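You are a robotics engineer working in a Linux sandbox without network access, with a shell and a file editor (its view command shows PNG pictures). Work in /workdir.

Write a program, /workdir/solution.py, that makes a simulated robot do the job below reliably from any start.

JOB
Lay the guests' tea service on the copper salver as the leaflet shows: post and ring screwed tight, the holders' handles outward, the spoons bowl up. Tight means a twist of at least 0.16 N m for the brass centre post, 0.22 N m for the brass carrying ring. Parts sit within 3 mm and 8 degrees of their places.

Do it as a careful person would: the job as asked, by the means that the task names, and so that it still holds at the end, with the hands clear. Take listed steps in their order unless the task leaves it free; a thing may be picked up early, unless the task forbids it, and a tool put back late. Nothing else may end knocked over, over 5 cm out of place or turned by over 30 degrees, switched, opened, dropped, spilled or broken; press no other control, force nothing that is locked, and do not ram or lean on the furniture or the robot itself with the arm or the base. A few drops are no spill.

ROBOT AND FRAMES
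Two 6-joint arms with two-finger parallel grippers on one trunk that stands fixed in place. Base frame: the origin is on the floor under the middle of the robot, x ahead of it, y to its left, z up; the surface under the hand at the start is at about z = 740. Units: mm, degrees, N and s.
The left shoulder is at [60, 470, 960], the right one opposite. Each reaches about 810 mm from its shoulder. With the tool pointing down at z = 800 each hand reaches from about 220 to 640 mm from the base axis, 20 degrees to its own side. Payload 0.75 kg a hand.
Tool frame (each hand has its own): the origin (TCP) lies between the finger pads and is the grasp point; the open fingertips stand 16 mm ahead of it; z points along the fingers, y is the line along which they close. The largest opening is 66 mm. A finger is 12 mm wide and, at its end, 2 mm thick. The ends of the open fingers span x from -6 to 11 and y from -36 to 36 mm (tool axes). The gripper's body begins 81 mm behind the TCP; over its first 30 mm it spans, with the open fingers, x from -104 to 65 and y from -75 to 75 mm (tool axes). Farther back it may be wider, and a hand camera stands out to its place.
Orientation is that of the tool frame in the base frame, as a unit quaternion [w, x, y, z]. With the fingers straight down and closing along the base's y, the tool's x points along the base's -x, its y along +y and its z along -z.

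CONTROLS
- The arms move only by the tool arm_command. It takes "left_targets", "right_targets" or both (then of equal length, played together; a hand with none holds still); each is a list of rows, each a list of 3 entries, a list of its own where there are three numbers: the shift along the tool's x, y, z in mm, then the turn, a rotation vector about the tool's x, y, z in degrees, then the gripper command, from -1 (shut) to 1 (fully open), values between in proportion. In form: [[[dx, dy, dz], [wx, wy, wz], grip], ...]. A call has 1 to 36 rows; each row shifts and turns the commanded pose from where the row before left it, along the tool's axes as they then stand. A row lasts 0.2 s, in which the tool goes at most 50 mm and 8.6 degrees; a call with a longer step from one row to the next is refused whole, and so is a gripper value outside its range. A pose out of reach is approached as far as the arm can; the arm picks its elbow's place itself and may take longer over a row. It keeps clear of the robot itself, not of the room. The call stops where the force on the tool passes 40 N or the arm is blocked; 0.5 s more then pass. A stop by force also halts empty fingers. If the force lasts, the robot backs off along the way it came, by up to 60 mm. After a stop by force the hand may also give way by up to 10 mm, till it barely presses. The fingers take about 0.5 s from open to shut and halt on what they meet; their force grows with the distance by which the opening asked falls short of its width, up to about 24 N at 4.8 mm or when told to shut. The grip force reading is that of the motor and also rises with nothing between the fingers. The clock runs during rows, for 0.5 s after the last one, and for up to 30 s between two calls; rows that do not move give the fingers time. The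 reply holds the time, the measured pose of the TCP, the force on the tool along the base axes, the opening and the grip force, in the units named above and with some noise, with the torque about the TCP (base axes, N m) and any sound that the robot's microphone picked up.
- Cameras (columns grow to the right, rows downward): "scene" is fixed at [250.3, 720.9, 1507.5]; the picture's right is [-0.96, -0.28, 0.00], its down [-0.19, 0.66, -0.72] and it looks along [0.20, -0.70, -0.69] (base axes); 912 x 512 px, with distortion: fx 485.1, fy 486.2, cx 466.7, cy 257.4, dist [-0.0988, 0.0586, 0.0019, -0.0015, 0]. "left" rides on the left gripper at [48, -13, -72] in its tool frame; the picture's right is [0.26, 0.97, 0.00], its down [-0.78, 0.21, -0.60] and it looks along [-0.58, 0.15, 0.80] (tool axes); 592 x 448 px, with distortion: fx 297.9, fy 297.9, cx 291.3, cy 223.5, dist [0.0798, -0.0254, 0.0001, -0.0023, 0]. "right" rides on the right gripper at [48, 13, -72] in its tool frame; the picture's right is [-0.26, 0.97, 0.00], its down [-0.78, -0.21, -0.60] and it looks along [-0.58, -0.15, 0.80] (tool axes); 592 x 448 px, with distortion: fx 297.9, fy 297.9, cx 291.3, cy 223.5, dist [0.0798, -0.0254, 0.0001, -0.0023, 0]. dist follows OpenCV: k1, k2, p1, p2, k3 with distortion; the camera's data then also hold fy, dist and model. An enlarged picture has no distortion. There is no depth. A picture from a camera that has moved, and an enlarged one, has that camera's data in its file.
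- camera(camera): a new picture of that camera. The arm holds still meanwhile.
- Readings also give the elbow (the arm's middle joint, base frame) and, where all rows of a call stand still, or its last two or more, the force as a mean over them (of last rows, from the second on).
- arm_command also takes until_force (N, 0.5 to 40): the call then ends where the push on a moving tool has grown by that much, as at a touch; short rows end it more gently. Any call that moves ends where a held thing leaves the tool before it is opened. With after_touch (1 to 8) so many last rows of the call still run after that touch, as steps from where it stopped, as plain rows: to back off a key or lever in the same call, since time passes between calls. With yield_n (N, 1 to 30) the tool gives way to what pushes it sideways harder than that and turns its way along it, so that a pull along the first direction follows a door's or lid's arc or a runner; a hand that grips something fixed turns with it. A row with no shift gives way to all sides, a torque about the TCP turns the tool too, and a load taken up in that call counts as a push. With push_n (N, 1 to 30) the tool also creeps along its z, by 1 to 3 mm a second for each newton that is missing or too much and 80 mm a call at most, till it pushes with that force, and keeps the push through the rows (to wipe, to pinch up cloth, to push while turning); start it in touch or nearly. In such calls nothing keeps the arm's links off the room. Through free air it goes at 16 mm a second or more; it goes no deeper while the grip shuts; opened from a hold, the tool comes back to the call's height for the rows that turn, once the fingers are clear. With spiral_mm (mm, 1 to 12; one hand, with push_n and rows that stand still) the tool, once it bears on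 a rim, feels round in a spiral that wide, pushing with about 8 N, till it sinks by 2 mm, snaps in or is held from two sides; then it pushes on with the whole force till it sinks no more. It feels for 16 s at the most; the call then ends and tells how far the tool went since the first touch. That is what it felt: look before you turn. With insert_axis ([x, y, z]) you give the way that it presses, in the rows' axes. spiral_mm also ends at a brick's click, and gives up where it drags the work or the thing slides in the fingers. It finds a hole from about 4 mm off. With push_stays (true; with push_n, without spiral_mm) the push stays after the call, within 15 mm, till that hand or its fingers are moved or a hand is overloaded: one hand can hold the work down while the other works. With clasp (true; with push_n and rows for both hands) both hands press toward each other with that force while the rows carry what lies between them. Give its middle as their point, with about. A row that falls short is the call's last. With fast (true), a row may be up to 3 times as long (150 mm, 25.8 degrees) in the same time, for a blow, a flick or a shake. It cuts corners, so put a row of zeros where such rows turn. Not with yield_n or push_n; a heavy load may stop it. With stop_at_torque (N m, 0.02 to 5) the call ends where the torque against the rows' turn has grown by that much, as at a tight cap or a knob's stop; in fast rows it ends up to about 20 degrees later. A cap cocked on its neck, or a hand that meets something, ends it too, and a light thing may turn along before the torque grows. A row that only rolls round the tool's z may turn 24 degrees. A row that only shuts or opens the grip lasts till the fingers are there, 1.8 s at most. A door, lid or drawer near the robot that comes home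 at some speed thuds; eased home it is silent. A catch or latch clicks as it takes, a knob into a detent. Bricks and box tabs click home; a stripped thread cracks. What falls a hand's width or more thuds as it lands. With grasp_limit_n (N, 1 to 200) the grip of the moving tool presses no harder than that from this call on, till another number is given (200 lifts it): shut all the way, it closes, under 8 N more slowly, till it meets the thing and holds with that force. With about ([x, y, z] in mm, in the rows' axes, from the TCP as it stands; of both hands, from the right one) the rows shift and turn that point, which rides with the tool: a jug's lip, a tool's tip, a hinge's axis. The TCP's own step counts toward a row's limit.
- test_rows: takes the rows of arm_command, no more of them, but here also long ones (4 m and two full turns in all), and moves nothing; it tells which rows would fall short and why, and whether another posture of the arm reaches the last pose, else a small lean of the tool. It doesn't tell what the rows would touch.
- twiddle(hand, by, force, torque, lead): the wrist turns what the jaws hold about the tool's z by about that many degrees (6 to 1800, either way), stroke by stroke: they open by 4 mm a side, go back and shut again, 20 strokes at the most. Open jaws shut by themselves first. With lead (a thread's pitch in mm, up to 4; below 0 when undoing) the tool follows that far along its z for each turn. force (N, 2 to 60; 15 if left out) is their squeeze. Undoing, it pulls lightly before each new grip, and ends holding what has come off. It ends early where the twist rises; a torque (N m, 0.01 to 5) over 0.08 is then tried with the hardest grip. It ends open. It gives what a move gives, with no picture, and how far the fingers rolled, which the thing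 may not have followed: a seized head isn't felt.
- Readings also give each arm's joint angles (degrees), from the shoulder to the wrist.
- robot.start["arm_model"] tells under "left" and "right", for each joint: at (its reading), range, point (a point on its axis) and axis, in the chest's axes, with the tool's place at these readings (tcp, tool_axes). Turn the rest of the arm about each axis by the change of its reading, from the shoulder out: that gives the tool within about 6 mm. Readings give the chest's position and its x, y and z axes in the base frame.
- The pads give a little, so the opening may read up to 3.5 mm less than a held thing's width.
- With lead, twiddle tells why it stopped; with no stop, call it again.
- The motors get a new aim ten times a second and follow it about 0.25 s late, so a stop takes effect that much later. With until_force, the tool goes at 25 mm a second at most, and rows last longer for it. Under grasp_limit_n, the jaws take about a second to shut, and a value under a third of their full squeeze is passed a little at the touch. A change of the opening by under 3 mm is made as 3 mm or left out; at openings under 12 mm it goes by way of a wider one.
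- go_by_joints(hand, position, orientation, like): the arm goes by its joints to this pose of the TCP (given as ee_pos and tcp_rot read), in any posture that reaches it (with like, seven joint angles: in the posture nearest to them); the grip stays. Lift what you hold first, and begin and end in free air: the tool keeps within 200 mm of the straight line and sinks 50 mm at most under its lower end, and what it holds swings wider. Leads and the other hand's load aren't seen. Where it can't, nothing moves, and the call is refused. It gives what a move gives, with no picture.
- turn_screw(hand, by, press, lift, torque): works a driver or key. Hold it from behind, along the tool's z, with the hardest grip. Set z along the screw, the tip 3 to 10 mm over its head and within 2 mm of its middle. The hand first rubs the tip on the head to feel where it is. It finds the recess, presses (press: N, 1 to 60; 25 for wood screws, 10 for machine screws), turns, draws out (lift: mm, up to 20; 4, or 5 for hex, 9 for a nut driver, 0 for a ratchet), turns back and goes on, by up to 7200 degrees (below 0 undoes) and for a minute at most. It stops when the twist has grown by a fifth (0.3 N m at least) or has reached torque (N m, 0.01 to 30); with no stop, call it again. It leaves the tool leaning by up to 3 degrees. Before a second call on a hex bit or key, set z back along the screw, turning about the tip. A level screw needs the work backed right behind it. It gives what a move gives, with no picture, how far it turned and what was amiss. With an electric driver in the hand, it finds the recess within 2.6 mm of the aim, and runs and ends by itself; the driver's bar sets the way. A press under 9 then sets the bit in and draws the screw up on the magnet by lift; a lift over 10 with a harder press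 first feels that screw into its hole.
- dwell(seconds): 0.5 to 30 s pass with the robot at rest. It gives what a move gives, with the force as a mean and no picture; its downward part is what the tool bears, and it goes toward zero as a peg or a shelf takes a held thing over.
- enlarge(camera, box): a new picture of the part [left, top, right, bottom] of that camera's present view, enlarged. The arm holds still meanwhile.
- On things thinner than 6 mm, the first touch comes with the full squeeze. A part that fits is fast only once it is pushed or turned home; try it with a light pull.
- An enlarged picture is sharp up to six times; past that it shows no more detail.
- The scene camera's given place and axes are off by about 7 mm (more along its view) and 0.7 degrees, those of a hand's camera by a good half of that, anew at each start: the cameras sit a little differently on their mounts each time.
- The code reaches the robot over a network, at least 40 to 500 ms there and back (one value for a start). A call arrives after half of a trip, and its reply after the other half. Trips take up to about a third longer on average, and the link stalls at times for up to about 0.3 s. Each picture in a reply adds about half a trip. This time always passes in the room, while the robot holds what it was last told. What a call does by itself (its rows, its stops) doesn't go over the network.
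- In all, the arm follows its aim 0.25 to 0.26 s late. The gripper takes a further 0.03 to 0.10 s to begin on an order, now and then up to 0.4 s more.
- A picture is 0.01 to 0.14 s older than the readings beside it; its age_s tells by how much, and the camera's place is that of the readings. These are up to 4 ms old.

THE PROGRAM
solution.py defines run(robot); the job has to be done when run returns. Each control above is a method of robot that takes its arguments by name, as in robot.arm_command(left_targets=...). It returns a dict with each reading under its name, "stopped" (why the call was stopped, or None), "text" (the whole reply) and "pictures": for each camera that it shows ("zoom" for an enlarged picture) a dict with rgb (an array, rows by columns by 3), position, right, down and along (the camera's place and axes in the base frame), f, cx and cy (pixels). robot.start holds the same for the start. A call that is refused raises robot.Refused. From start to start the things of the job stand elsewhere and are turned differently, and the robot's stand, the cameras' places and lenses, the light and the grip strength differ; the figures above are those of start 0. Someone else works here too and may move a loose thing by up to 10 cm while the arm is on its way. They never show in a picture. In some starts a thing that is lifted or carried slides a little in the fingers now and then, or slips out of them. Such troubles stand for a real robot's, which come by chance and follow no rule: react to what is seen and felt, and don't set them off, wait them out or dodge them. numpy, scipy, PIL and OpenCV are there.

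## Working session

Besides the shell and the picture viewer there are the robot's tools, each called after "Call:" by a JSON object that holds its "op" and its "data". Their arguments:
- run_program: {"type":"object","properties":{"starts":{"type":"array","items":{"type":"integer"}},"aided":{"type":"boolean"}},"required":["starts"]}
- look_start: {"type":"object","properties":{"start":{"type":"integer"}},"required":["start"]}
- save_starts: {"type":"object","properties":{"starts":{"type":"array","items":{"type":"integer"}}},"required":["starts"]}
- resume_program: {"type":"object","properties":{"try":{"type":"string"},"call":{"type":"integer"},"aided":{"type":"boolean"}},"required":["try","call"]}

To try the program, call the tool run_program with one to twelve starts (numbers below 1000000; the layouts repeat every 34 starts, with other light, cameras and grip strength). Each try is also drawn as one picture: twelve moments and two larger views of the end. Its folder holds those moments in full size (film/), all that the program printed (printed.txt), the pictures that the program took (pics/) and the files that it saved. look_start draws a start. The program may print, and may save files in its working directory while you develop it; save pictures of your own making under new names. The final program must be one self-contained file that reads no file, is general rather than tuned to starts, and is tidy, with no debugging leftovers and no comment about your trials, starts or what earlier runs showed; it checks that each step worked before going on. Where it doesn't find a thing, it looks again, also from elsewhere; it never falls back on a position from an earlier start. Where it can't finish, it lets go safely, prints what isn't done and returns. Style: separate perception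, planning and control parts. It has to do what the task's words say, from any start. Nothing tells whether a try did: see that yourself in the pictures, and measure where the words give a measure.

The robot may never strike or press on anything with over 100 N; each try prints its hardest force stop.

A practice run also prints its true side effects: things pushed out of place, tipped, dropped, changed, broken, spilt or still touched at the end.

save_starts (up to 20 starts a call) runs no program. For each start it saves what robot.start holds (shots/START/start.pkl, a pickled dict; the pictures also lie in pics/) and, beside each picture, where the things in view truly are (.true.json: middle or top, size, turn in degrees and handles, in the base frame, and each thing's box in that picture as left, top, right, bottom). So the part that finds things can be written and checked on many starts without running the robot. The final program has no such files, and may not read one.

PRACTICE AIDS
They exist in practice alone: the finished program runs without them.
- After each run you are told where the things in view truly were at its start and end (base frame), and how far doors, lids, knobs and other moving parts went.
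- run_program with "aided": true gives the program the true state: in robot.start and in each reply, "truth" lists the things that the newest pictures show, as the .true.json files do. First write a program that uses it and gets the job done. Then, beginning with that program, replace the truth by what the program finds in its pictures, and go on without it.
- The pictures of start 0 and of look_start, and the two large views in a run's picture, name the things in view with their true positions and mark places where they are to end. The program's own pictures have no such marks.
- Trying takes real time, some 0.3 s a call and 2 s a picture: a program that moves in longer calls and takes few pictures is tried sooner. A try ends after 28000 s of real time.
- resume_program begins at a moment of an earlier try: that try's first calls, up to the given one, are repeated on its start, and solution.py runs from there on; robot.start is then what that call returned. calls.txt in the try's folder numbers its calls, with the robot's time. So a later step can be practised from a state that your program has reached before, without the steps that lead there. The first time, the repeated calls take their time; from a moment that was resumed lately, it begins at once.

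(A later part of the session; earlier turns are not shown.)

```bash
cd /workdir; cat src/c_perception.py
```

```text
# ======================================================================================================================
# Perception
# ======================================================================================================================

RANDOM = np.random.default_rng(0)
DIRECTIONS = 8          # edge directions that the response maps tell apart
TEMPLATE_SIZE = 64


class View:
    """One undistorted picture of a hand's camera. `mount` and `camera` are filled in by the calibration."""

    def __init__(self, hand, picture, joints, opening):
        self.hand, self.joints, self.opening = hand, joints, opening
        self.focal, self.centre = float(picture["f"]), np.array([picture["cx"], picture["cy"]], np.float32)
        self.size = np.array(picture["rgb"].shape[1::-1])
        image = cv2.GaussianBlur(picture["rgb"].astype(np.float32), (0, 0), 0.6)
        red, green, blue = cv2.split(image)
        total = red + green + blue + 40
        self.features = cv2.merge([np.sqrt(total / 3 - 5) * 0.094, (blue - red) / total * 1.5, (green - red) / total * 2.5])
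        self.mount = self.camera = self.maps = None

    @property
    def tool(self):
        return self.camera @ inverse(self.mount)

    def project(self, points):
        return self.focal * points[..., :2] / np.maximum(points[..., 2:], 1) + self.centre

    def sees(self, points):
        """Whether points of the camera's frame are in the picture and not behind a finger."""
        pixels = self.project(points)
        seen = (points[:, 2] > 20) & np.all((pixels > 5) & (pixels < self.size - 6), 1)
        seen[seen] = ~fingers_hide(carry(self.mount, points[seen]), self.mount[:3, 3], self.opening, 0.9)
        return seen

    def visible_edges(self, shape, pose, others=(), pixels_apart=4.0):
        """The edge samples in view of a shape at a pose in the camera's frame, behind others (shape, pose)."""
        eye = inverse(pose)[:3, 3]
        samples = shape.edges(eye, pixels_apart * norm(eye - shape.centre) / self.focal)
        samples = samples[self.sees(carry(pose, samples[:, :3]))]
        for other, other_pose in others:
            back = inverse(other_pose)
            samples = samples[~other.hides(carry(back @ pose, samples[:, :3]), back[:3, 3])]
        return samples

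    def nearest_edges(self, pixels, along, spread):
        """For each pixel, how far across its direction the most likely edge lies, and how clear that edge is."""
        across = np.column_stack([along[:, 1], -along[:, 0]])
        reach = np.ceil(2.5 * spread) + 2
        offsets = np.arange(-reach, reach + 0.1, 0.5)
        taps = (pixels[:, None, None] + offsets[:, None, None] * across[:, None, None]
                + np.array([-1.5, 0, 1.5])[:, None] * along[:, None, None]).reshape(len(pixels), -1, 2)
        profile = cv2.remap(self.features, taps.astype(np.float32), None, cv2.INTER_LINEAR,
                            borderMode=cv2.BORDER_REPLICATE).reshape(len(pixels), -1, 3, 3).mean(2)
        slope, offsets = norm(profile[:, 2:] - profile[:, :-2]), offsets[2:-2]
        before, here, after = slope[:, :-2], slope[:, 1:-1], slope[:, 2:]
        merit = ((here >= after) & (here > before)) * here / (here + 0.06) * np.exp(-0.5 * (offsets / spread) ** 2)
        best = np.arange(len(pixels)), merit.argmax(1)
        before, here, after = before[best], here[best], after[best]
        distance = offsets[best[1]] + 0.25 * (before - after) / np.minimum(before - 2 * here + after, -1e-9)
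        found = merit[best] > 0
        return np.where(found, distance, 0), found * here ** 2 / (here ** 2 + 0.04 ** 2)

    def misfit(self, samples, pose, spread):
        """Each sample's distance to its edge in the picture, the edge's clarity and the distance's rate of change."""
        points, tangents = carry(pose, samples[:, :3]), samples[:, 3:6] @ pose[:3, :3].T
        slant = points[:, :2] / points[:, 2:]
        along = unit(tangents[:, :2] - slant * tangents[:, 2:])
        distance, clarity = self.nearest_edges(self.project(points), along, spread)
        rate = np.column_stack([along[:, 1], -along[:, 0], along[:, 0] * slant[:, 1] - along[:, 1] * slant[:, 0]])
        rate = (rate * self.focal / points[:, 2:]) @ pose[:3, :3]
        return distance, clarity, np.hstack([rate, np.cross(samples[:, :3], rate)])

    def response_maps(self):
        """For each direction, by how many per cent an edge near each pixel beats chance; zero on the fingers."""
        if self.maps is None:
            gx, gy = (cv2.Sobel(self.features, cv2.CV_32F, dx, 1 - dx) / 8 for dx in (1, 0))
            xx, yy, xy = (cv2.GaussianBlur(product.sum(2), (0, 0), 0.9) for product in (gx * gx, gy * gy, gx * gy))
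            power, angle = np.hypot(xx - yy, 2 * xy), np.arctan2(2 * xy, xx - yy)
            strength = power / (power + 0.015 ** 2) * power / (xx + yy + 1e-9)
            maps = np.array([cv2.GaussianBlur(cv2.dilate(strength * np.maximum(-np.cos(angle - double), 0) ** 2,
                                                         np.ones((3, 3))), (0, 0), 1.3) for double in circle(DIRECTIONS)])
            maps -= 0.15 + 0.6 * cv2.blur(maps.mean(0), (15, 15))
            columns, rows = np.meshgrid(*(np.linspace(0, size - 1, size // 6) for size in self.size))
            rays = np.column_stack([(np.column_stack([columns.ravel(), rows.ravel()]) - self.centre) / self.focal,
                                    np.ones(rows.size)])
            clear = self.sees(300 * rays).reshape(rows.shape) if self.mount is not None else np.ones(rows.shape)
            self.maps = (100 * maps * (cv2.resize(clear.astype(np.float32), tuple(self.size.tolist())) > 0.9)).astype(np.int8)
            self.maps[:, [0, -1]] = self.maps[:, :, [0, -1]] = 0
        return self.maps

    def response(self, samples, poses):
        """The mean response of edge samples (one set, or a set for each pose) at poses in the camera's frame."""
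        samples, poses = samples.astype(np.float32, copy=False), poses.astype(np.float32)
        points = poses[:, :3, :3] @ np.swapaxes(samples[..., :3], -1, -2) + poses[:, :3, 3:]
        tangents = poses[:, :3, :3] @ np.swapaxes(samples[..., 3:6], -1, -2)
        depth = np.maximum(points[:, 2], 1)
        x, y = points[:, 0] / depth, points[:, 1] / depth
        angle = np.arctan2(tangents[:, 1] - y * tangents[:, 2], tangents[:, 0] - x * tangents[:, 2])
        width, height = self.size.tolist()
        index = ((angle * (DIRECTIONS / np.pi) + (DIRECTIONS + 0.5)).astype(np.int32) % DIRECTIONS * height
                 + np.clip(y * self.focal + (self.centre[1] + 0.5), 0, height - 1).astype(np.int32)) * width
        index += np.clip(x * self.focal + (self.centre[0] + 0.5), 0, width - 1).astype(np.int32)
        return np.sum(self.response_maps().ravel()[index] * samples[..., 6], 1) / (100 * samples[..., 6].sum(-1))


def fit(edges_at, poses_of, start, mean, information, spreads):
    """Gauss-Newton on the distances between modelled and pictured edges, with a normal prior on the parameters.

    poses_of(parameters) lists poses in a camera's frame; edges_at(poses) lists the view and the edge samples of each.
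    Returns the parameters, their information matrix, and for each pose the weights of matched and of visible samples.
    """
    state, nudges = start.copy(), np.vstack([np.zeros(len(start)), 1e-5 * np.eye(len(start))])
    for spread in spreads:
        terms = edges_at(poses_of(state))
        for _ in range(2):
            total, pull, matches = information.copy(), information @ (mean - state), []
            for (view, samples), poses in zip(terms, poses_of(state + nudges)):
                if len(samples) < 4:
                    matches.append((0.0, 0.0))
                    continue
                distance, clarity, rate = view.misfit(samples, poses[0], spread)
                weight = samples[:, 6] * clarity / (1 + (distance / (0.8 * spread)) ** 2) ** 2
                weight *= min(1, 130 / (weight.sum() + 1e-9)) / spread ** 2
                rate = rate @ to_step(inverse(poses[0]) @ poses[1:]).T / 1e-5
                total += rate.T @ (rate * weight[:, None])
                pull += rate.T @ (weight * distance)
                matches.append((samples[:, 6] @ (clarity * (np.abs(distance) < 1)), samples[:, 6].sum()))
            state = state + np.linalg.solve(total, pull)
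    return state, total, np.array(matches)


def support(matches):
    """The share of the visible edge samples that lie on edges of the pictures; low where few are visible."""
    matched, visible = np.reshape(matches, (-1, 2)).sum(0)
    return matched / (visible + 4)


def explore(score, mean, spread, count, keep):
    """A random search about the mean, which then narrows; returns the best few parameter sets."""
    trials = mean + np.vstack([np.zeros(len(mean)), RANDOM.normal(size=(count, len(mean))) @ spread.T])
    best = trials[np.argsort(-np.concatenate([score(part) for part in np.array_split(trials, count // 5000 + 1)]))[:16]]
    for scale in (0.3, 0.15, 0.07, 0.03):
        trials = best[:, None] + scale * RANDOM.normal(size=(len(best), 40, len(mean))) @ spread.T
        trials[:, 0] = best
        scores = score(trials.reshape(-1, len(mean))).reshape(len(best), -1)
        best = trials[np.arange(len(best)), scores.argmax(1)]
    return best[np.argsort(-scores.max(1))[:keep]]


def thinned(samples, count):
    return samples[np.linspace(0, len(samples) - 1, count).astype(int)]


class Calibration:
    """A Kalman filter over both arms' joint offsets, give and camera mounts, and the places of mat and salver."""

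    ARM = {"left": 0, "right": 16}
    ARM_SPREAD = np.r_[np.array([1.5, 1, 1.5, 3, 1.5, 3.5]) * DEG, np.array([0.15, 0.3, 0.7, 0.7]) * DEG,
                       4, 4, 4, np.full(3, 0.5 * DEG)]
    VIEW_SPREAD = np.r_[0.7, 0.7, 0.7, np.full(3, 0.13 * DEG)]      # what is left unexplained in a single view

    def __init__(self):
        self.state = np.r_[np.zeros(32), 460, 120, 0, 0, 0, 0]
        self.covariance = np.diag(np.r_[self.ARM_SPREAD, self.ARM_SPREAD, 70, 80, 3 * DEG, 0.5, 0.5, 0.3 * DEG] ** 2)

    def joint_errors(self, hand, joints, state=None):
        """By how much the true joint angles exceed the readings."""
        own = (self.state if state is None else state)[..., self.ARM[hand]:]
        errors = own[..., :6] + 0 * joints
        errors[..., 1:5] += own[..., 6:10] * weight_torques(hand, joints)[..., 1:5]
        return errors

    def mount(self, hand, state=None):
        return CAMERA_MOUNT[hand] @ to_pose((self.state if state is None else state)[..., self.ARM[hand]:][..., 10:16])

    def mat(self, state=None):
        state = self.state if state is None else state
        return shift(state[..., 32], state[..., 33], MAT_Z) @ turn(Z, state[..., 34])

    def salver(self, state=None):
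        state = self.state if state is None else state
        return self.mat(state) @ shift(state[..., 35], state[..., 36]) @ turn(Z, state[..., 37])

    def camera(self, view, state):
        tool = tool_pose(view.hand, view.joints + self.joint_errors(view.hand, view.joints, state))
        return tool @ self.mount(view.hand, state) @ to_pose(state[..., 38:])

    def loosen_salver(self, distance):
        self.covariance[35:, 35:] += np.diag([distance, distance, distance / 60]) ** 2

    def fit_mount(self, view):
        """Finds where the camera sits on the hand, from the outline of the open, empty fingers."""
        outline = thinned(fingers_shape(view.opening).rims[:, [0, 1, 2, 3, 4, 5, 13]], 130)

        def poses_of(state):
            return [inverse(self.mount(view.hand, state))]

        start, = explore(lambda states: view.response(outline, poses_of(states)[0]), self.state,
                         1.2 * np.linalg.cholesky(self.covariance), 4000, 1)
        state, information, matches = fit(lambda poses: [(view, outline)], poses_of, start, self.state,
                                          np.linalg.inv(self.covariance), (3, 2, 1, 1))
        view.maps = None
        if support(matches) > 0.6:
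            self.state, self.covariance = state, np.linalg.inv(information)
        return support(matches) > 0.6

    def locate(self, view, things, held=None):
        """Finds the view's camera from the salver and the mat, and learns from it. Returns whether they were seen."""
        mean = np.r_[self.state, np.zeros(6)]
        covariance = np.diag(np.r_[np.zeros(38), self.VIEW_SPREAD ** 2])
        covariance[:38, :38] = self.covariance
        view.mount, view.camera = self.mount(view.hand), self.camera(view, mean)

        def poses_of(state):
            back = inverse(self.camera(view, state))
            return [back @ self.salver(state), back @ self.mat(state)]

        def edges_at(poses):
            others = [(thing.kind.shape, poses[1] @ inverse(self.mat()) @ thing.pose) for thing in things]
            others += [(held[0].shape, inverse(view.mount) @ held[1])] if held else []
            return [(view, view.visible_edges(SALVER, poses[0], others, 7)),
                    (view, view.visible_edges(MAT, poses[1], others + [(SALVER, poses[0])], 7))]

        spread = np.linalg.cholesky(covariance)
        guesses = poses_of(mean + RANDOM.normal(size=(60, 44)) @ spread.T)[0]
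        ahead = carry(inverse(poses_of(mean)[0]), [0, 0, 200.0])
        doubt = norm(view.project(carry(guesses, ahead)).std(0))
        starts = [mean]
        if doubt > 4:
            eye = inverse(poses_of(mean)[0])[:3, 3]
            outlines = [thinned(shape.edges(eye, 4), count) for shape, count in ((SALVER, 70), (MAT, 60))]
            starts = explore(lambda states: sum(map(view.response, outlines, poses_of(states))), mean, 1.2 * spread,
                             int(np.clip(10 * doubt ** 2, 2000, 40000)), 3)
        spreads = (4, 3, 2, 1.4, 1) if doubt > 4 else (3, 1.7, 1)
        state, information, matches = max((fit(edges_at, poses_of, start, mean, np.linalg.inv(covariance), spreads)
                                           for start in starts), key=lambda result: support(result[2]))
        if support(matches) < 0.42 or matches[:, 0].sum() < (100 if doubt > 4 else 10):
            return False
        self.state, self.covariance = state[:38], np.linalg.inv(information)[:38, :38]
        view.mount, view.camera = self.mount(view.hand), self.camera(view, state)
        return True


class Thing:
    """A part that has been found. `place` names where on the salver it sits, once it does."""

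    def __init__(self, kind, pose):
        self.kind, self.pose, self.place = kind, pose, None

    @property
    def middle(self):
        return carry(self.pose, self.kind.shape.centre)


class World:
    """What is known of the table, and the views that show it as it now is. A thing in a hand isn't among its things."""

    def __init__(self):
        self.calibration, self.things, self.views = Calibration(), [], []

    def locate(self, view, held=None):
        """Finds the view's camera. What was measured against the mat or the salver follows their better estimates."""
        mat, salver = self.calibration.mat(), self.calibration.salver()
        seen = self.calibration.locate(view, self.things, held)
        with_mat, with_salver = self.calibration.mat() @ inverse(mat), self.calibration.salver() @ inverse(salver)
        for thing in self.things:
            thing.pose = (with_mat if thing.place is None else with_salver) @ thing.pose
        for earlier in self.views:
            earlier.camera = with_mat @ earlier.camera
        return seen

    def of_kind(self, kind):
        return [thing for thing in self.things if thing.kind is kind]

    def others(self, thing):
        return [other for other in self.things if other is not thing]

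    def beyond_mat(self, points):
        """How far points lie outside the mat along its x and y; negative inside."""
        local = carry(inverse(self.calibration.mat()), points)[..., :2]
        return np.maximum(MAT_EXTENT[0] - local, local - MAT_EXTENT[1])

    def level(self, points):
        """The height of the table, the mat or the salver's floor under the points."""
        on_salver = norm(points[..., :2] - self.calibration.salver()[:2, 3]) < SALVER_RADIUS
        return np.where(self.beyond_mat(points).max(-1) < 0, MAT_Z + SALVER_FLOOR * on_salver, TABLE_Z)

    def occluders(self, view, thing=None):
        back = inverse(view.camera)
        return ([(other.kind.shape, back @ other.pose) for other in self.others(thing)]
                + [(SALVER, back @ self.calibration.salver()), (MAT, back @ self.calibration.mat())])


def fit_thing(world, views, kind, pose, spread, thing=None, search=0, frame=None):
    """Fits a thing's pose to the views. `spread` is the doubt about its shift and turn in a frame, or about its middle.

    With `search`, so many random poses are tried first. Returns the pose and the matches.
    """
    frame = shift(*carry(pose, kind.shape.centre)) if frame is None else frame
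    backs, others = [inverse(view.camera) for view in views], [world.occluders(view, thing) for view in views]

    def moved(state):
        return frame @ to_pose(state) @ (inverse(frame) @ pose)

    def poses_of(state):
        return [back @ moved(state) for back in backs]

    def edges_at(poses):
        return [(view, view.visible_edges(kind.shape, seen, hiding)) for view, seen, hiding in zip(views, poses, others)]

    zero, spread = np.zeros(6), np.array(spread, float)
    starts = [zero]
    if search:
        outlines = [thinned(kind.shape.edges(inverse(seen)[:3, 3], 2), TEMPLATE_SIZE) for seen in poses_of(zero)]
        starts += list(explore(lambda states: sum(map(View.response, views, outlines, poses_of(states))), zero,
                               np.diag(spread), search, 2))
    state, _, matches = max((fit(edges_at, poses_of, start, zero, np.diag(spread ** -2), (3, 2, 1.3, 1))
                             for start in starts),
                            key=lambda result: support(result[2]) - 0.004 * np.sum((result[0] / spread) ** 2))
    return moved(state), matches


def templates(kind, eyes):
    """Sets of edge samples of the kind for viewpoints in its own frame, from a table by direction."""
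    towards = unit(eyes - kind.shape.centre)
    keys = (np.round(np.arccos(np.clip(towards[:, 2], -1, 1)) / (10 * DEG)).astype(int) * 24
            + np.round(np.arctan2(towards[:, 1], towards[:, 0]) / (15 * DEG)).astype(int) % 24)
    present, index = np.unique(keys, return_inverse=True)
    for key in set(present.tolist()) - set(kind.templates):
        eye = carry(turn(Z, key % 24 * 15 * DEG) @ turn(Y, key // 24 * 10 * DEG), 300 * UP) + kind.shape.centre
        samples = kind.shape.edges(eye, EDGE_SPACING)
        share = np.cumsum(samples[:, 6]) / samples[:, 6].sum()
        kind.templates[key] = samples[np.searchsorted(share, (np.arange(TEMPLATE_SIZE) + 0.5) / TEMPLATE_SIZE)]
        kind.templates[key][:, 6] = 1
    return np.array([kind.templates[key] for key in present.tolist()], np.float32), index


def evidence(views, kind, poses, stride=1):
    """How well the views bear out the kind at each of the poses, from every stride-th sample of its templates."""
    total, middles = np.zeros(len(poses)), carry(poses, kind.shape.centre)
    for view in views:
        back = inverse(view.camera)
        ahead = carry(back, middles)
        pixels = view.project(ahead)
        chosen = np.flatnonzero((ahead[:, 2] > 40) & (norm(ahead) < 480) & np.all((pixels > 0) & (pixels < view.size), 1))
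        for part in np.array_split(chosen, len(chosen) // 8000 + 1) if len(chosen) else ():
            eyes = np.einsum("nji,nj->ni", poses[part, :3, :3], view.camera[:3, 3] - poses[part, :3, 3])
            table, index = templates(kind, eyes)
            total[part] += view.response(table[:, ::stride][index], back @ poses[part]) * np.minimum(1, 300 / norm(ahead[part]))
    return total


def rest_turns(kind, lean):
    """The orientations in which a thing of the kind may rest with that lean."""
    if lean % 180 == 0:
        return turn(Z, circle(12)[:6] if kind.period == np.pi else np.zeros(1)) @ turn(X, lean * DEG)
    spins = (np.pi / 2 + np.array([-0.9, 0.9]) * np.pi / 2) if kind is HOLDER else np.zeros(1)
    heading, spin = grid(circle(30), spins)
    return turn(Z, heading) @ turn(X, lean * DEG) @ turn(Z, spin)


def stood(kind, turns, spots, levels):
    """Poses with the given orientations, their middles over the spots and their lowest points at the levels."""
    middle, lowest = carry(turns, kind.shape.centre), carry(turns, kind.hull)[..., 2].min(-1)
    return shift(spots[:, 0, None] - middle[:, 0], spots[:, 1, None] - middle[:, 1], levels[:, None] - lowest) @ turns


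def rest_poses(world, kind, lean, spots):
    """The poses in which a loose thing may rest over the spots, also propped on the mat's edge."""
    turns = rest_turns(kind, lean)
    poses = [stood(kind, turns, spots, world.level(spots))]
    beyond, mat = world.beyond_mat(spots), world.calibration.mat()
    outward = np.sign(carry(inverse(mat), spots)[:, :2])
    for axis, side, prop in itertools.product((X, Y), (-1, 1), (12 * DEG, 24 * DEG)):
        near = spots[(np.abs(beyond[:, axis] - 12) < 22) & (beyond[:, 1 - axis] < 15) & (outward[:, axis] == side)]
        tipped = turned_about(np.zeros(3), np.cross(UP, mat[:3, axis] * side) * prop) @ turns
        poses.append(stood(kind, tipped, near, np.full(len(near), TABLE_Z)))
    return np.concatenate([group.reshape(-1, 4, 4) for group in poses])


def settled(world, kind, pose):
    """The pose set exactly into a rest on flat ground if it is close to one, else None."""
    lean = min(kind.rests, key=lambda rest: abs(rest * DEG - tilt_of(pose))) * DEG
    middle = carry(pose, kind.shape.centre)
    rest = turned_about(middle, unit(np.cross(UP, pose[:3, 2])) * (lean - tilt_of(pose))) @ pose
    points = carry(rest, kind.hull)
    gaps = points[:, 2] - world.level(points)
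    flat = np.ptp(world.level(np.vstack([points[gaps < gaps.min() + 0.5].mean(0), middle]))) == 0
    return shift(z=-gaps.min()) @ rest if flat and abs(lean - tilt_of(pose)) < 5 * DEG and abs(gaps.min()) < 4 else None


LOOSE_SPREAD = (4, 4, 3, 6 * DEG, 6 * DEG, 12 * DEG)
RESTING_SPREAD = (4, 4, 0.8, 1 * DEG, 1 * DEG, 12 * DEG)
FOUND = 0.5             # the least support with which a thing counts as seen


def refine(world, views, kind, pose, thing=None, search=300):
    """Fits a loose thing near the pose, as resting flat if the views allow it. Returns the pose and its matches."""
    merits = {view: view.sees(carry(inverse(view.camera) @ pose, kind.skin[::10])).mean()
              * (1 - norm(view.camera[:3, 3] - pose[:3, 3]) / 600) for view in views}
    views = sorted((view for view in views if merits[view] > max(0.08, 0.5 * max(merits.values()))), key=merits.get)[-3:]
    if not views:
        return pose, np.zeros((1, 2))
    if kind is HOLDER and tilt_of(pose) < 40 * DEG and search:
        spun = pose @ turn(Z, circle(72))
        pose = spun[sum(view.response(HANDLE_EDGES, inverse(view.camera) @ spun) for view in views).argmax()]
    pose, matches = fit_thing(world, views, kind, pose, LOOSE_SPREAD, thing, search)
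    rest = settled(world, kind, pose)
    if rest is not None:
        rest, rest_matches = fit_thing(world, views, kind, rest, RESTING_SPREAD, thing)
        if support(rest_matches) > support(matches) - 0.06:
            return rest, rest_matches
    return pose, matches


def overlaps(kind, pose, thing):
    """Whether a thing of the kind at the pose would take up another one's room."""
    inner = kind.shape.centre + 0.7 * (kind.skin[::4] - kind.shape.centre)
    points = carry(inverse(thing.pose) @ pose, inner)
    return np.mean(np.all(points @ thing.kind.faces[:, :3].T + thing.kind.faces[:, 3] < 0, 1)) > 0.12


def busy_spots(world, views, low, high, step=4.0):
    """The spots of a region of the mat's frame that no view shows to be bare and that some view shows at all."""
    x, y = grid(np.arange(low[0], high[0], step), np.arange(low[1], high[1], step))
    spots = carry(world.calibration.mat(), np.column_stack([x, y, np.full(len(x), 8.0)]))
    bare, shown = np.zeros(len(spots), bool), np.zeros(len(spots), bool)
    for view in views:
        maps, ahead = view.response_maps(), carry(inverse(view.camera), spots)
        to_edge = cv2.distanceTransform(((maps.max(0) < 30) & maps.any(0)).astype(np.uint8), cv2.DIST_L2, 3)
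        column, row = np.clip(view.project(ahead), 0, view.size - 1).astype(int).T
        seen = maps[:, row, column].any(0) & (ahead[:, 2] > 40) & (norm(ahead) < 480)
        bare |= seen & (to_edge[row, column] * ahead[:, 2] / view.focal > 30)
        shown |= seen
    return spots[shown & ~bare]


def detect(world, views, kind, lean, spots):
    """Adds to the world the things of the kind with that lean which the views show, while some are missing."""
    for thing in world.things:
        if thing.place is None and thing.kind is not SPOON:
            spots = spots[norm(spots[:, :2] - thing.middle[:2]) > 0.75 * thing.kind.hull[:, 1].max() + 4]
    if not len(spots) or len(world.of_kind(kind)) >= kind.count:
        return
    poses = rest_poses(world, kind, lean, spots)
    poses = poses[np.argsort(-evidence(views, kind, poses, 6))[:max(3000, len(poses) // 40)]]
    scores = evidence(views, kind, poses)
    candidates = []
    for _ in range(kind.count - len(world.of_kind(kind)) + 3):
        if not len(poses) or scores.max() < 0.15:
            break
        pose = poses[scores.argmax()]
        apart = norm(carry(poses, kind.shape.centre) - carry(pose, kind.shape.centre)) > 14
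        poses, scores = poses[apart], scores[apart]
        candidates.append(refine(world, views, kind, pose))
    for pose, matches in sorted(candidates, key=lambda candidate: -support(candidate[1])):
        if (support(matches) > FOUND and matches[:, 0].sum() > 25 and len(world.of_kind(kind)) < kind.count
                and not any(overlaps(kind, pose, thing) for thing in world.things)):
            world.things.append(Thing(kind, pose))


def fit_spoon(world, views, socket, thing=None):
    """Fits a spoon that stands in a stand or a tube, however it is turned. Returns the pose and its matches."""
    lean, heading, spin = grid(np.array([0, 4 * DEG]), circle(6), circle(24)[:12])
    poses = socket @ turn(Z, heading) @ turn(X, lean) @ turn(Z, spin - heading)
    return fit_thing(world, views, SPOON, poses[evidence(views, SPOON, poses).argmax()],
                     (2, 2, 1, 2.5 * DEG, 2.5 * DEG, 10 * DEG), thing, 300)


HELD_SPREAD = (2.5, 0.8, 2, 3 * DEG, 5 * DEG, 5 * DEG)


def fit_held(world, view, kind, in_hand):
    """Fits the pose in the tool's frame of a thing between the fingers. Returns it and its matches."""
    for looseness, search in ((1, 300), (4, 6000)):
        pose, matches = fit_thing(world, [view], kind, view.tool @ in_hand, looseness * np.array(HELD_SPREAD),
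                                  search=search, frame=view.tool)
        if support(matches) > FOUND:
            break
    return inverse(view.tool) @ pose, matches
```

```bash
cd /workdir; cat src/d_planning.py
```

```text
# ======================================================================================================================
# Planning
# ======================================================================================================================

JOINT_LOW = np.array([-130, -95, 19, -110, 14, -166]) * DEG
JOINT_HIGH = np.array([130, 69, 166, 110, 121, 166]) * DEG
JOINT_EASE = np.array([10, 6, 22, 50, 18, 20]) * DEG       # nearer than this to a limit, a posture is less welcome
LONGEST_SPAN, EASY_SPAN = 604.0, 596.0                      # from the shoulder to the wrist
CARRY_HEIGHT = 852.0                                        # over all loose things but the post, wherever they may be
HOVER = 12.0                                                # over the rim that a thing is put into
RELAY_COST = 4.0                                            # of setting a thing down and taking it anew


def strain(joints):
    """A cost that grows towards the limits of the joints; infinite beyond them."""
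    room = np.minimum(joints - JOINT_LOW, JOINT_HIGH - joints)
    return np.where(np.all(room > 0, -1), np.sum(np.maximum(1 - room / JOINT_EASE, 0) ** 2, -1), np.inf)


def within_reach(hand, tools, point=np.zeros(3), span=LONGEST_SPAN):
    """The tool pose(s), leaned about a point of the tool as far as the arm's length demands, and those leans."""
    pivot = carry(tools, point)
    to_wrist, to_shoulder = wrist_of(tools) - pivot, SHOULDER[hand] - pivot
    a, b = norm(to_wrist), norm(to_shoulder)
    lean = np.maximum(np.arccos(np.clip(np.sum(to_wrist * to_shoulder, -1) / (a * b), -1, 1))
                      - np.arccos(np.clip((a * a + b * b - span ** 2) / (2 * a * b), -1, 1)), 0)
    return turned_about(pivot, unit(np.cross(to_wrist, to_shoulder)) * lean[..., None]) @ tools, lean


def between(start, end, count):
    """Poses along the straight way from one pose to another, both included."""
    share = np.linspace(0, 1, count)[:, None]
    poses = start @ to_pose(share * to_step(inverse(start) @ end))
    poses[:, :3, 3] = start[:3, 3] + share * (end[:3, 3] - start[:3, 3])
    return poses


class Clutter:
    """All that the arm has to keep clear of: a height map grown by several margins, and the column on the salver.

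    The column's dish overhangs, so it is kept as a table of distances by radius and height instead.
    """

    STEP, LOW, SIZE = 2.5, np.array([0.0, -700.0]), np.array([400, 640])
    MARGINS = (2.5, 5, 7.5, 10, 15)
    FINGER_COSTS = np.array([np.inf, 2, 0.8, 0.3, 0.1, 0])          # by the number of margins that are kept
    BODY_COSTS = np.array([np.inf, np.inf, 3, 1.2, 0.4, 0])

    def __init__(self, world, without=None, unseen=0.0):
        mat, salver = world.calibration.mat(), world.calibration.salver()
        column = [thing for thing in world.others(without) if thing.place is not None and thing.kind in (POST, DISH, RING)]
        self.axis, free = salver[:3, 3].astype(np.float32), np.ones((64, 220), np.uint8)
        for thing in column:
            free[self.column_cells(carry(thing.pose, thing.kind.fine_skin))] = 0
        self.column = cv2.distanceTransform(free, cv2.DIST_L2, 5)
        cells = np.column_stack(grid(*(low + self.STEP * np.arange(size) for low, size in zip(self.LOW, self.SIZE)), [0]))
        tops = np.maximum(self.surroundings(world, cells), unseen)
        points = np.vstack([carry(salver, SALVER_SKIN), carry(mat, MAT_SKIN)] + [
            carry(thing.pose, thing.kind.skin) for thing in world.others(without) if thing not in column])
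        np.maximum.at(tops, self.cells(points), points[:, 2])
        tops, ground = (layer.reshape(self.SIZE).astype(np.float32) for layer in (tops, world.level(cells)))
        self.maps = []
        for margin in self.MARGINS:
            disc = cv2.getStructuringElement(cv2.MORPH_ELLIPSE, (2 * int(margin / self.STEP) + 1,) * 2)
            self.maps.append(np.maximum(cv2.dilate(tops, disc) + margin, cv2.dilate(ground, disc) + 0.3 * margin).ravel())

    @staticmethod
    def surroundings(world, cells):
        """The heights of the robot's own stand, of the leaflet, and of what else may stand behind the mat."""
        back = inverse(world.calibration.mat())
        x, y, _ = carry(back, cells).T
        beside = [points[:, 1].min() - 12 for points in (carry(back @ thing.pose, thing.kind.hull) for thing in world.things)
                  if points[:, 0].max() > LEAFLET_FOOT and points[:, 1].min() > 100]
        leaflet = (x > LEAFLET_FOOT) & (y > LEAFLET_SPAN[0]) & (y < min(beside + [LEAFLET_SPAN[1]]))
        return np.max([np.where(leaflet, np.minimum(TABLE_Z + 2.5 * (x - LEAFLET_FOOT), 1020), 0),
                       np.where((x > LEAFLET_FOOT - 15) & (y <= LEAFLET_SPAN[0] - 100), TABLE_Z + 50, 0),
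                       np.where(cells[:, 0] < 178, 838, 0)]
                      + [np.where(norm(cells[:, :2] - shoulder[:2]) < 95, 1030, 0) for shoulder in SHOULDER.values()], 0)

    def cells(self, points):
        i, j = (np.clip((points[..., axis] - np.float32(self.LOW[axis])) * np.float32(1 / self.STEP) + np.float32(0.5),
                        0, int(self.SIZE[axis]) - 1).astype(np.int32) for axis in (X, Y))
        return i * int(self.SIZE[1]) + j

    def column_cells(self, points):
        x, y, z = (points[..., axis] - self.axis[axis] for axis in (X, Y, Z))
        return np.minimum(np.sqrt(x * x + y * y) + 0.5, 63).astype(np.int32), np.clip(z + 0.5, 0, 219).astype(np.int32)

    def margins_kept(self, points, sag=0.0):
        """For each set of points, how many of the margins all of them keep."""
        cells, heights = self.cells(points), points[..., 2] - np.float32(sag)
        kept, live = np.full(len(points), len(self.maps)), np.arange(len(points))
        for heightmap in self.maps[::-1]:
            live = live[np.any(heights[live] < heightmap[cells[live]], 1)]
            kept[live] -= 1
        gap = self.column[self.column_cells(points[kept > 0])].min(1, initial=99)
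        kept[kept > 0] = np.minimum(kept[kept > 0], np.searchsorted(self.MARGINS, gap - 1))
        return kept

    def room(self, hand, joints, openings, load=np.zeros((0, 3)), stride=1):
        """The margins that the fingers and their load keep, and those that the rest of the arm keeps."""
        frames = joint_frames(hand, joints)
        tools = frames[-1].astype(np.float32)
        finger, kept = FINGER_SKIN[::stride].astype(np.float32), []
        for side in (1, -1):
            moved = tools @ shift(y=side * np.broadcast_to(openings, len(tools)) / 2).astype(np.float32)
            kept.append(self.margins_kept(carry(moved, finger * np.float32([1, side, 1]))))
        kept.append(self.margins_kept(carry(tools, load.astype(np.float32))))
        body = np.concatenate([carry(tools, BODY_SKIN[hand][::stride].astype(np.float32)),
                               carry(frames[3].astype(np.float32), FOREARM_SKIN[::stride].astype(np.float32))], 1)
        return np.min(kept, 0), self.margins_kept(body, 3.0)

    def cost(self, hand, joints, openings):
        costs = np.zeros(len(joints))
        for stride in (13, 1):
            live = np.isfinite(costs)
            fingers, body = self.room(hand, joints[live], openings[live], stride=stride)
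            costs[live] = self.FINGER_COSTS[fingers] + self.BODY_COSTS[body]
        return costs


class Grasp:
    """One or many ways to hold a thing: the tool's pose in the thing's frame, and what goes with it.

    The fingers come from `back` behind it with that `opening`, pass the thing's side for the last `depth` of the way,
    and close to the `width`.
    """

    def __init__(self, *fields):
        self.fields = [np.asarray(field) for field in fields]
        self.pose, self.width, self.opening, self.back, self.depth, self.cost = self.fields

    def __getitem__(self, index):
        return Grasp(*(field[index] for field in self.fields))

    def shifted_to(self, pose):
        return Grasp(pose, *self.fields[1:])

    def for_screwing(self, near):
        """The pose of the best grasp along the thing's axis that faces the way of the given one."""
        costs = self.cost + 40 * (np.pi - tilt_of(self.pose)) + norm(to_step(inverse(near) @ self.pose)[:, 3:])
        return self.pose[np.where(self.coaxial, costs, np.inf).argmin()]

    @property
    def coaxial(self):
        """Whether the tool's axis is the thing's, as it has to be for screwing."""
        point, along = self.pose[..., :3, 3], self.pose[..., :3, 2]
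        return (along[..., 2] < -np.cos(6 * DEG)) & (norm(point[..., :2] + 4 * along[..., :2]) < 2.5)


def pinch(points, opening):
    """How wide the fingers stand when they have closed on points of the tool's frame, and where their middle is."""
    low, high, face = (np.interp(-points[:, 2], -FINGER_SECTIONS[:, 0], FINGER_SECTIONS[:, i]) for i in (1, 2, 3))
    caught = (points[:, 2] < FINGERTIP) & (points[:, 0] > low) & (points[:, 0] < high) & (np.abs(points[:, 1]) < opening / 2 + face)
    one, other = (np.max(side * points[caught, 1] - face[caught], initial=-opening) for side in (1, -1))
    return one + other, (one - other) / 2


def touches(kind, pose, opening, margin):
    """Whether the gripper at a pose in the thing's frame comes within the margin of the thing."""
    points = carry(inverse(pose), kind.skin).astype(np.float32)
    near = on_finger(points[(np.abs(points[:, 0]) < 32) & (points[:, 2] < FINGERTIP + 3)], opening)
    return (FINGER.contains(near[near[:, 1] > -3], margin).any()
            or any(body.contains(points[points[:, 2] < -62], 6).any() for body in GRIPPER_BODY.values()))


@functools.cache
def grasps_of(kind):
    """The grasps in which only the pads touch a thing of the kind; for a round one, those with one heading."""
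    pitches = np.r_[np.arange(-45, 46, 5), 52, 60, 68, 76, np.arange(90, 271, 18), -76, -68, -60, -52] * DEG
    rows = []
    for site in kind.sites:
        opening = site.opening
        nearby = kind.fine_skin[norm(kind.fine_skin - site.point) < opening / 2 + 35]
        for heading, pitch in itertools.product(site.headings, pitches):
            poses = (shift(*site.point) @ turn(Z, heading - np.pi / 2) @ shift(np.arange(-6, 7, 2) if site.slack else [0])
                     @ turn(Y, np.pi + pitch) @ shift(-site.aside, 0, site.depth - FINGERTIP))
            (width, middle), pose = min(((pinch(carry(inverse(pose), nearby), opening), pose) for pose in poses),
                                        key=lambda option: option[0][0])
            pose = pose @ shift(y=middle * (site.slack > 0))
            if width < site.width + site.slack + 0.5 and not any(touches(kind, pose @ shift(z=-gap), opening, 1.5) for gap in (0, 25)):
                back = max(40, FINGERTIP + 15 - carry(inverse(pose), kind.hull)[:, 2].min())
                rows.append((pose, max(width, site.width), opening, back, site.depth + 8, site.hold + site.swivel * abs(wrap(pitch))))
    return Grasp(*zip(*rows))


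def handling_costs(clutter, hand, poses, grasps, depth):
    """The cost of taking a thing from each of the poses, or of leaving it there, with each of the grasps.

    `depth` is how far the thing has to move straight up or down there.
    """
    tools = poses[:, None] @ grasps.pose
    costs = np.where(tools[..., 2, 2] < -0.15, 0.3 * (1 + tools[..., 2, 2]) + 2 * np.abs(tools[..., 2, 1]), np.inf)
    live = np.nonzero(np.isfinite(costs))
    costs[live] += strain(joints_for(hand, within_reach(hand, tools[live])[0]))
    for share_back, rise, most_lean in ((0, 0, 2), (0, depth, 3), (0, depth + HOVER, 5), (0.5, 0, 4), (1, 0, 8)):
        live = np.nonzero(np.isfinite(costs))
        for part in np.array_split(np.arange(len(live[0])), len(live[0]) // 500 + 1):
            index = live[0][part], live[1][part]
            station, lean = within_reach(hand, shift(z=rise) @ tools[index] @ shift(z=-share_back * grasps.back[index[1]]))
            joints = joints_for(hand, station)
            cost = np.where(lean < most_lean * DEG, 0.2 * strain(joints) + lean / (most_lean * DEG), np.inf)
            fine = np.isfinite(cost)
            if (rise != depth or not rise) and fine.any():
                cost[fine] += (0.4 if share_back or rise else 1) * clutter.cost(hand, joints[fine], grasps.opening[index[1]][fine])
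            costs[index] += cost
    return costs


class Place:
    """Where a thing may be put: its pose, the turns about its axis that will do, with their costs, and its depth.

    A thing with a `foot` of some radius may be let go slightly tipped, and then settles by itself.
    """

    def __init__(self, pose, depth=0.0, spins=(0.0,), spin_costs=0.0, name=None, threaded=False, foot=0.0):
        self.pose, self.depth, self.name, self.threaded, self.foot = pose, depth, name, threaded, foot
        self.poses, self.pose_costs = pose @ turn(Z, spins), np.broadcast_to(spin_costs, len(spins))

    def allow_tipping(self):
        tips = shift(z=self.foot * np.sin(TIP)) @ turn(Z, circle(6)) @ turn(X, TIP) @ turn(Z, -circle(6))
        self.poses = np.vstack([self.poses, *(self.pose @ tips[:, None] @ inverse(self.pose) @ self.poses)])
        self.pose_costs, self.foot = np.concatenate([self.pose_costs] + 6 * [self.pose_costs + 1.0]), 0.0

    def costs(self, clutter, hand, grasps):
        costs = handling_costs(clutter, hand, self.poses, grasps, self.depth) + self.pose_costs[:, None]
        return costs + np.where(grasps.coaxial, 40 * (np.pi - tilt_of(grasps.pose)), np.inf) if self.threaded else costs


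TIP = 5 * DEG
FEET = {HOLDER: 20.0, GLASS: 17.5, LID: 29.0}
ANY_SPIN = circle(24)
DEPTHS = {POST: 10.0, DISH: 42.0, RING: 8.0, HOLDER: 7.0, GLASS: 22.0, LID: 6.0, SPOON: 40.0}


def places_for(world, kind):
    """The places of a kind on the salver, from the hardest to reach to the easiest."""
    salver = world.calibration.salver()
    poses = salver @ {POST: shift(z=[12]), DISH: shift(z=[94]), RING: shift(z=[128]), HOLDER: SEATS,
                      GLASS: SEATS @ shift(z=12.5), LID: SEATS @ shift(z=92.6), SPOON: TUBES}[kind]
    below = {GLASS: HOLDER, LID: GLASS}.get(kind)
    for thing in world.of_kind(below):
        if thing.place is not None:
            poses[thing.place, :2, 3] = carry(thing.pose, below.height * UP)[:2]
    spins = np.zeros(1) if kind is HOLDER else circle(24 if kind.period else 48)
    spin_costs = 0.8 * np.abs(wrap(spins - SPOON_SPIN, np.pi)) * (kind is SPOON)
    places = [Place(pose, DEPTHS[kind], spins, spin_costs, name, kind in (POST, RING), FEET.get(kind, 0.0))
              for name, pose in enumerate(poses)]
    shoulders = [SHOULDER["right"]] if kind is SPOON else SHOULDER.values()
    return sorted(places, key=lambda place: -min(norm(place.pose[:2, 3] - shoulder[:2]) for shoulder in shoulders))


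def on_salver(world, thing):
    return norm(thing.middle[:2] - world.calibration.salver()[:2, 3]) < SALVER_RADIUS


def origin_of(world, thing):
    """The place that a thing is to be taken from. An upright spoon turns a little to suit the fingers."""
    kind, upright = thing.kind, tilt_of(thing.pose) < 20 * DEG
    if kind is SPOON and upright:
        spins = np.arange(-75, 91, 15) * DEG
        return Place(thing.pose, DEPTHS[kind], spins, 1.5 * spins ** 2)
    return Place(thing.pose, DEPTHS[kind] * on_salver(world, thing), (0.0,) if kind.period else ANY_SPIN)


def stopovers(world, thing, lean=0):
    """Free places where the thing may be set down to be taken anew, those first that both hands reach."""
    kind, mat, salver = thing.kind, world.calibration.mat(), world.calibration.salver()
    others = np.vstack([carry(other.pose, other.kind.hull) for other in world.others(thing)] + [carry(mat, MAT_SKIN)])
    if kind is SPOON:
        return [Place(pose, DEPTHS[kind], ANY_SPIN) for pose in np.vstack([salver @ TUBES, mat @ STANDS])
                if all(norm(other.pose[:2, 3] - pose[:2, 3]) > 12 for other in world.of_kind(kind))]
    radius = norm(kind.hull[:, :2]).max() if lean == 0 else kind.shape.radius
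    spots = carry(mat, np.column_stack(grid(*(np.arange(low + radius + 4, high - radius - 4, 12)
                                              for low, high in MAT_EXTENT.T), [0])))
    free = np.minimum(cKDTree(others[:, :2]).query(spots[:, :2])[0], norm(spots[:, :2] - salver[:2, 3]) - SALVER_RADIUS)
    farthest = np.max([norm(spots[:, :2] - shoulder[:2]) for shoulder in SHOULDER.values()], 0)
    order = np.argsort(farthest - 3 * np.minimum(free - radius, 45))
    chosen = []
    for spot in spots[order[free[order] > radius + 10]]:
        if len(chosen) < 12 and all(norm(spot - other) > 50 for other in chosen):
            chosen.append(spot)
    if lean:
        return [Place(pose, 0.0, (0.0,) if kind.period else ANY_SPIN) for spot in chosen[:4]
                for pose in stood(kind, rest_turns(kind, lean), spot[None], spot[None, 2])[0, ::5]]
    return [Place(shift(*spot), 0.0, circle(12) if kind.period else ANY_SPIN) for spot in chosen]


class Transfer:
    """A plan to take a thing with one hand and put it down; `via` is the place, if that isn't yet its own."""

    def __init__(self, cost, thing=None, hand=None, via=None, grasp_costs=None, tipping=False):
        self.cost, self.thing, self.hand, self.via, self.grasp_costs = cost, thing, hand, via, grasp_costs
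        self.tipping = tipping


def plan_transfer(world, things, place, penalties):
    """The best way to bring one of the things to the place, or at least nearer to it; None if there is none.

    `penalties` maps a thing and a hand to the cost of each grasp that earlier failures add.
    """
    kind = things[0].kind
    grasps, clutters = grasps_of(kind), {thing: Clutter(world, thing) for thing in things}
    taking = {(thing, hand): origin_of(world, thing).costs(clutters[thing], hand, grasps).min(0) + grasps.cost
              + penalties.get((thing, hand), 0) for thing in things for hand in SIDE}
    ease = {thing: min(taking[thing, hand].min() for hand in SIDE) for thing in things}
    things = sorted((thing for thing in things if np.isfinite(ease[thing])), key=ease.get)
    if not things:
        return None
    if kind is SPOON:
        # A spoon in a tube bars the way to the stands behind it, so the awkward ones go first.
        things = [max(things, key=lambda thing: ease[thing] + 99 * on_salver(world, thing))]
    clutter = clutters[things[0]] if len(things) == 1 else Clutter(world)
    leaving = {hand: place.costs(clutter, hand, grasps).min(0) for hand in SIDE}
    tipping = place.foot and min((costs + grasps.cost).min() for costs in leaving.values()) > 2.5
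    if tipping:
        place.allow_tipping()
        leaving = {hand: place.costs(clutter, hand, grasps).min(0) for hand in SIDE}
    best = min((Transfer((taking[thing, hand] + leaving[hand]).min(), thing, hand, None, leaving[hand], tipping)
                for thing in things for hand in SIDE), key=lambda plan: plan.cost)
    for thing in things:
        if ease[thing] + RELAY_COST > best.cost:
            break
        for via in stopovers(world, thing):
            there = {hand: via.costs(clutters[thing], hand, grasps) for hand in SIDE}
            if not kind.period:
                there = {hand: costs.min(0, keepdims=True) for hand, costs in there.items()}
            onward = np.min([(there[hand] + leaving[hand] + grasps.cost).min(1) for hand in SIDE], 0)
            for hand in SIDE:
                totals = (there[hand] + taking[thing, hand]).min(1) + onward + RELAY_COST
                if totals.min() < best.cost:
                    spin = totals.argmin()
                    stop = Place(via.poses[spin], via.depth) if kind.period else via
                    best = Transfer(totals.min(), thing, hand, stop, there[hand][spin])
            if best.cost < 2 * RELAY_COST:
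                return best
    if np.isfinite(best.cost):
        return best
    return plan_righting(world, things, taking, clutters)


def plan_righting(world, things, taking, clutters):
    """A transfer that leaves one of the things upright, or else lying so that it can be set upright; or None."""
    best, grasps = Transfer(np.inf), grasps_of(things[0].kind)
    from_the_top = np.where(tilt_of(grasps.pose) > 117 * DEG, grasps.cost, np.inf)
    for thing in things:
        for lean in (lean for lean in thing.kind.rests if lean * DEG < tilt_of(thing.pose) + 10 * DEG and lean < 110):
            for via in stopovers(world, thing, lean):
                if norm(via.pose[:2, 3] - thing.pose[:2, 3]) < 30 and not lean or best.cost < lean / 10:
                    continue
                there = {hand: via.costs(clutters[thing], hand, grasps).min(0) for hand in SIDE}
                onward = min((costs + from_the_top).min() for costs in there.values()) + lean / 10
                best = min([best] + [Transfer((there[hand] + taking[thing, hand]).min() + onward, thing, hand, via, there[hand])
                                     for hand in SIDE], key=lambda plan: plan.cost)
    return best if np.isfinite(best.cost) else None


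def plan_grip(world, plan, penalty, near=None):
    """The grasp for a transfer and the tool's pose for it, if need be near a given one; None if there is none."""
    origin, grasps = origin_of(world, plan.thing), grasps_of(plan.thing.kind)
    costs = origin.costs(Clutter(world, plan.thing), plan.hand, grasps) + grasps.cost + plan.grasp_costs + penalty
    tools = origin.poses[:, None] @ grasps.pose
    if near is not None:
        costs += 4 * norm(to_step(inverse(near) @ tools)[..., 3:]) + 0.02 * norm(tools[..., :3, 3] - near[:3, 3])
    spin, index = np.unravel_index(costs.argmin(), costs.shape)
    return (index, tools[spin, index]) if np.isfinite(costs.min()) else None


def plan_release(clutter, hand, grasp, places, near=None):
    """The first of the places that a held thing can be put in, and its pose there; None if there is none."""
    for place in places:
        costs = place.costs(clutter, hand, grasp[None])[:, 0]
        if near is not None:
            costs += 4 * norm(to_step(inverse(near) @ place.poses @ grasp.pose)[..., 3:])
        if np.isfinite(costs.min()):
            return place, place.poses[costs.argmin()]
    return None


def rising(hand, joints, lift):
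    """The joint angles along a straight lift; the tool leans where the arm would be too short."""
    start = tool_pose(hand, joints)
    span = np.linspace(max(norm(wrist_of(start) - SHOULDER[hand]), EASY_SPAN), EASY_SPAN, 12)
    tools = within_reach(hand, shift(*np.linspace(np.zeros(3), lift, 12).T) @ start, span=span)[0]
    way = np.unwrap(np.vstack([joints, joints_for(hand, tools)[1:]]), axis=0)
    way = way[:np.argmax(np.r_[np.isnan(way).any(1), True])]
    return np.clip(way, np.minimum(JOINT_LOW, joints), np.maximum(JOINT_HIGH, joints))


def plan_route(clutter, hand, start, goal, opening, load=np.zeros((0, 3)), lowest=CARRY_HEIGHT):
    """Legs of joint angles from start to goal: up, across and down, as low as is free; None if no height is."""
    def kept(leg):
        return np.minimum(*clutter.room(hand, leg, opening, load))

    def way_up(joints, height):
        tool = tool_pose(hand, joints)
        rise = max(0, height - carry(tool, np.vstack([[0, opening / 2, FINGERTIP], [0, -opening / 2, FINGERTIP], load]))[:, 2].min())
        drifts = np.zeros(2), 0.3 * unit(tool[:2, 3] - clutter.axis[:2]), -0.6 * tool[:2, 2]
        ways = [rising(hand, joints, rise * np.r_[drift, 1]) for drift in drifts]
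        way, margins = max(((way, kept(way)) for way in ways), key=lambda option: (option[1].min(), option[1].mean()))
        return way if margins.min() >= min(margins[0], 3) else None

    for height in np.arange(lowest, 1130, 22):
        up, down = way_up(start, height), way_up(goal, height)
        if up is not None and down is not None:
            across = np.linspace(up[-1], down[-1], int(np.abs(down[-1] - up[-1]).max() / (1.5 * DEG)) + 3)
            if kept(across).min() == len(clutter.MARGINS):
                return [up, across, down[::-1]]
    return None


SIGHT_SPAN, SIGHT_CELLS = np.array([0.88, 0.66]), 41        # the tangents of half the cameras' angles of view


@functools.cache
def sight_of(hand):
    """Which directions of a hand's camera the open fingers leave free."""
    rays = np.column_stack(grid(*(np.linspace(-span, span, SIGHT_CELLS) for span in SIGHT_SPAN), [1]))
    hidden = fingers_hide(carry(CAMERA_MOUNT[hand], 300 * rays), CAMERA_MOUNT[hand][:3, 3], FULL_OPENING, 5)
    return np.pad(~hidden.reshape(SIGHT_CELLS, SIGHT_CELLS)[1:-1, 1:-1], 1)


def coverage(hand, cameras, spots):
    """How well, from 0 to 1, a camera at each of the poses shows what stands at each of the spots."""
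    shown = 1
    for height in (0, 45):
        ahead = carry(inverse(cameras), spots + height * UP)
        slant = ahead[..., :2] / np.maximum(ahead[..., 2:], 1) / SIGHT_SPAN
        index = np.round((np.clip(slant, -1, 1) + 1) * (SIGHT_CELLS - 1) / 2).astype(int)
        shown = shown * sight_of(hand)[index[..., 0], index[..., 1]]
    distance = norm(spots - cameras[..., None, :3, 3])
    steepness = (cameras[..., None, 2, 3] - spots[:, 2]) / distance
    return shown * np.clip((450 - distance) / 170, 0, 1) * np.clip((steepness - 0.45) / 0.25, 0, 1)


def plan_look(clutter, hand, joints, spots, needs, earlier=(), distances=(220, 340)):
    """The posture whose picture does most for the spots' needs, and its gain.

    It keeps away from the places of the earlier views' cameras.
    """
    count = 5000
    targets = spots[RANDOM.choice(len(spots), count, p=needs / needs.sum())]
    azimuth, spin, slant, distance = RANDOM.uniform([0, 0, 0, distances[0]], [2 * np.pi, 2 * np.pi, 0.8, distances[1]],
                                                    (count, 4)).T
    cameras = (shift(*targets.T) @ turn(Z, azimuth) @ turn(Y, np.pi + slant) @ turn(Z, spin) @ shift(z=-distance)
               @ turn(X, -20 * DEG))
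    postures = joints_for(hand, cameras @ inverse(CAMERA_MOUNT[hand]))
    live = np.flatnonzero(strain(postures) < 0.5)[:600]
    live = live[np.minimum(*clutter.room(hand, postures[live], FULL_OPENING)) == len(clutter.MARGINS)]
    if not len(live):
        return None, 0.0
    gains = coverage(hand, cameras[live], spots) @ needs
    merits = gains * (1 - 0.05 * np.abs(postures[live] - joints).max(1))
    for view in earlier:
        merits *= np.clip(norm(cameras[live, :3, 3] - view.camera[:3, 3]) / 120, 0.3, 1)
    return postures[live[merits.argmax()]], gains[merits.argmax()]
```

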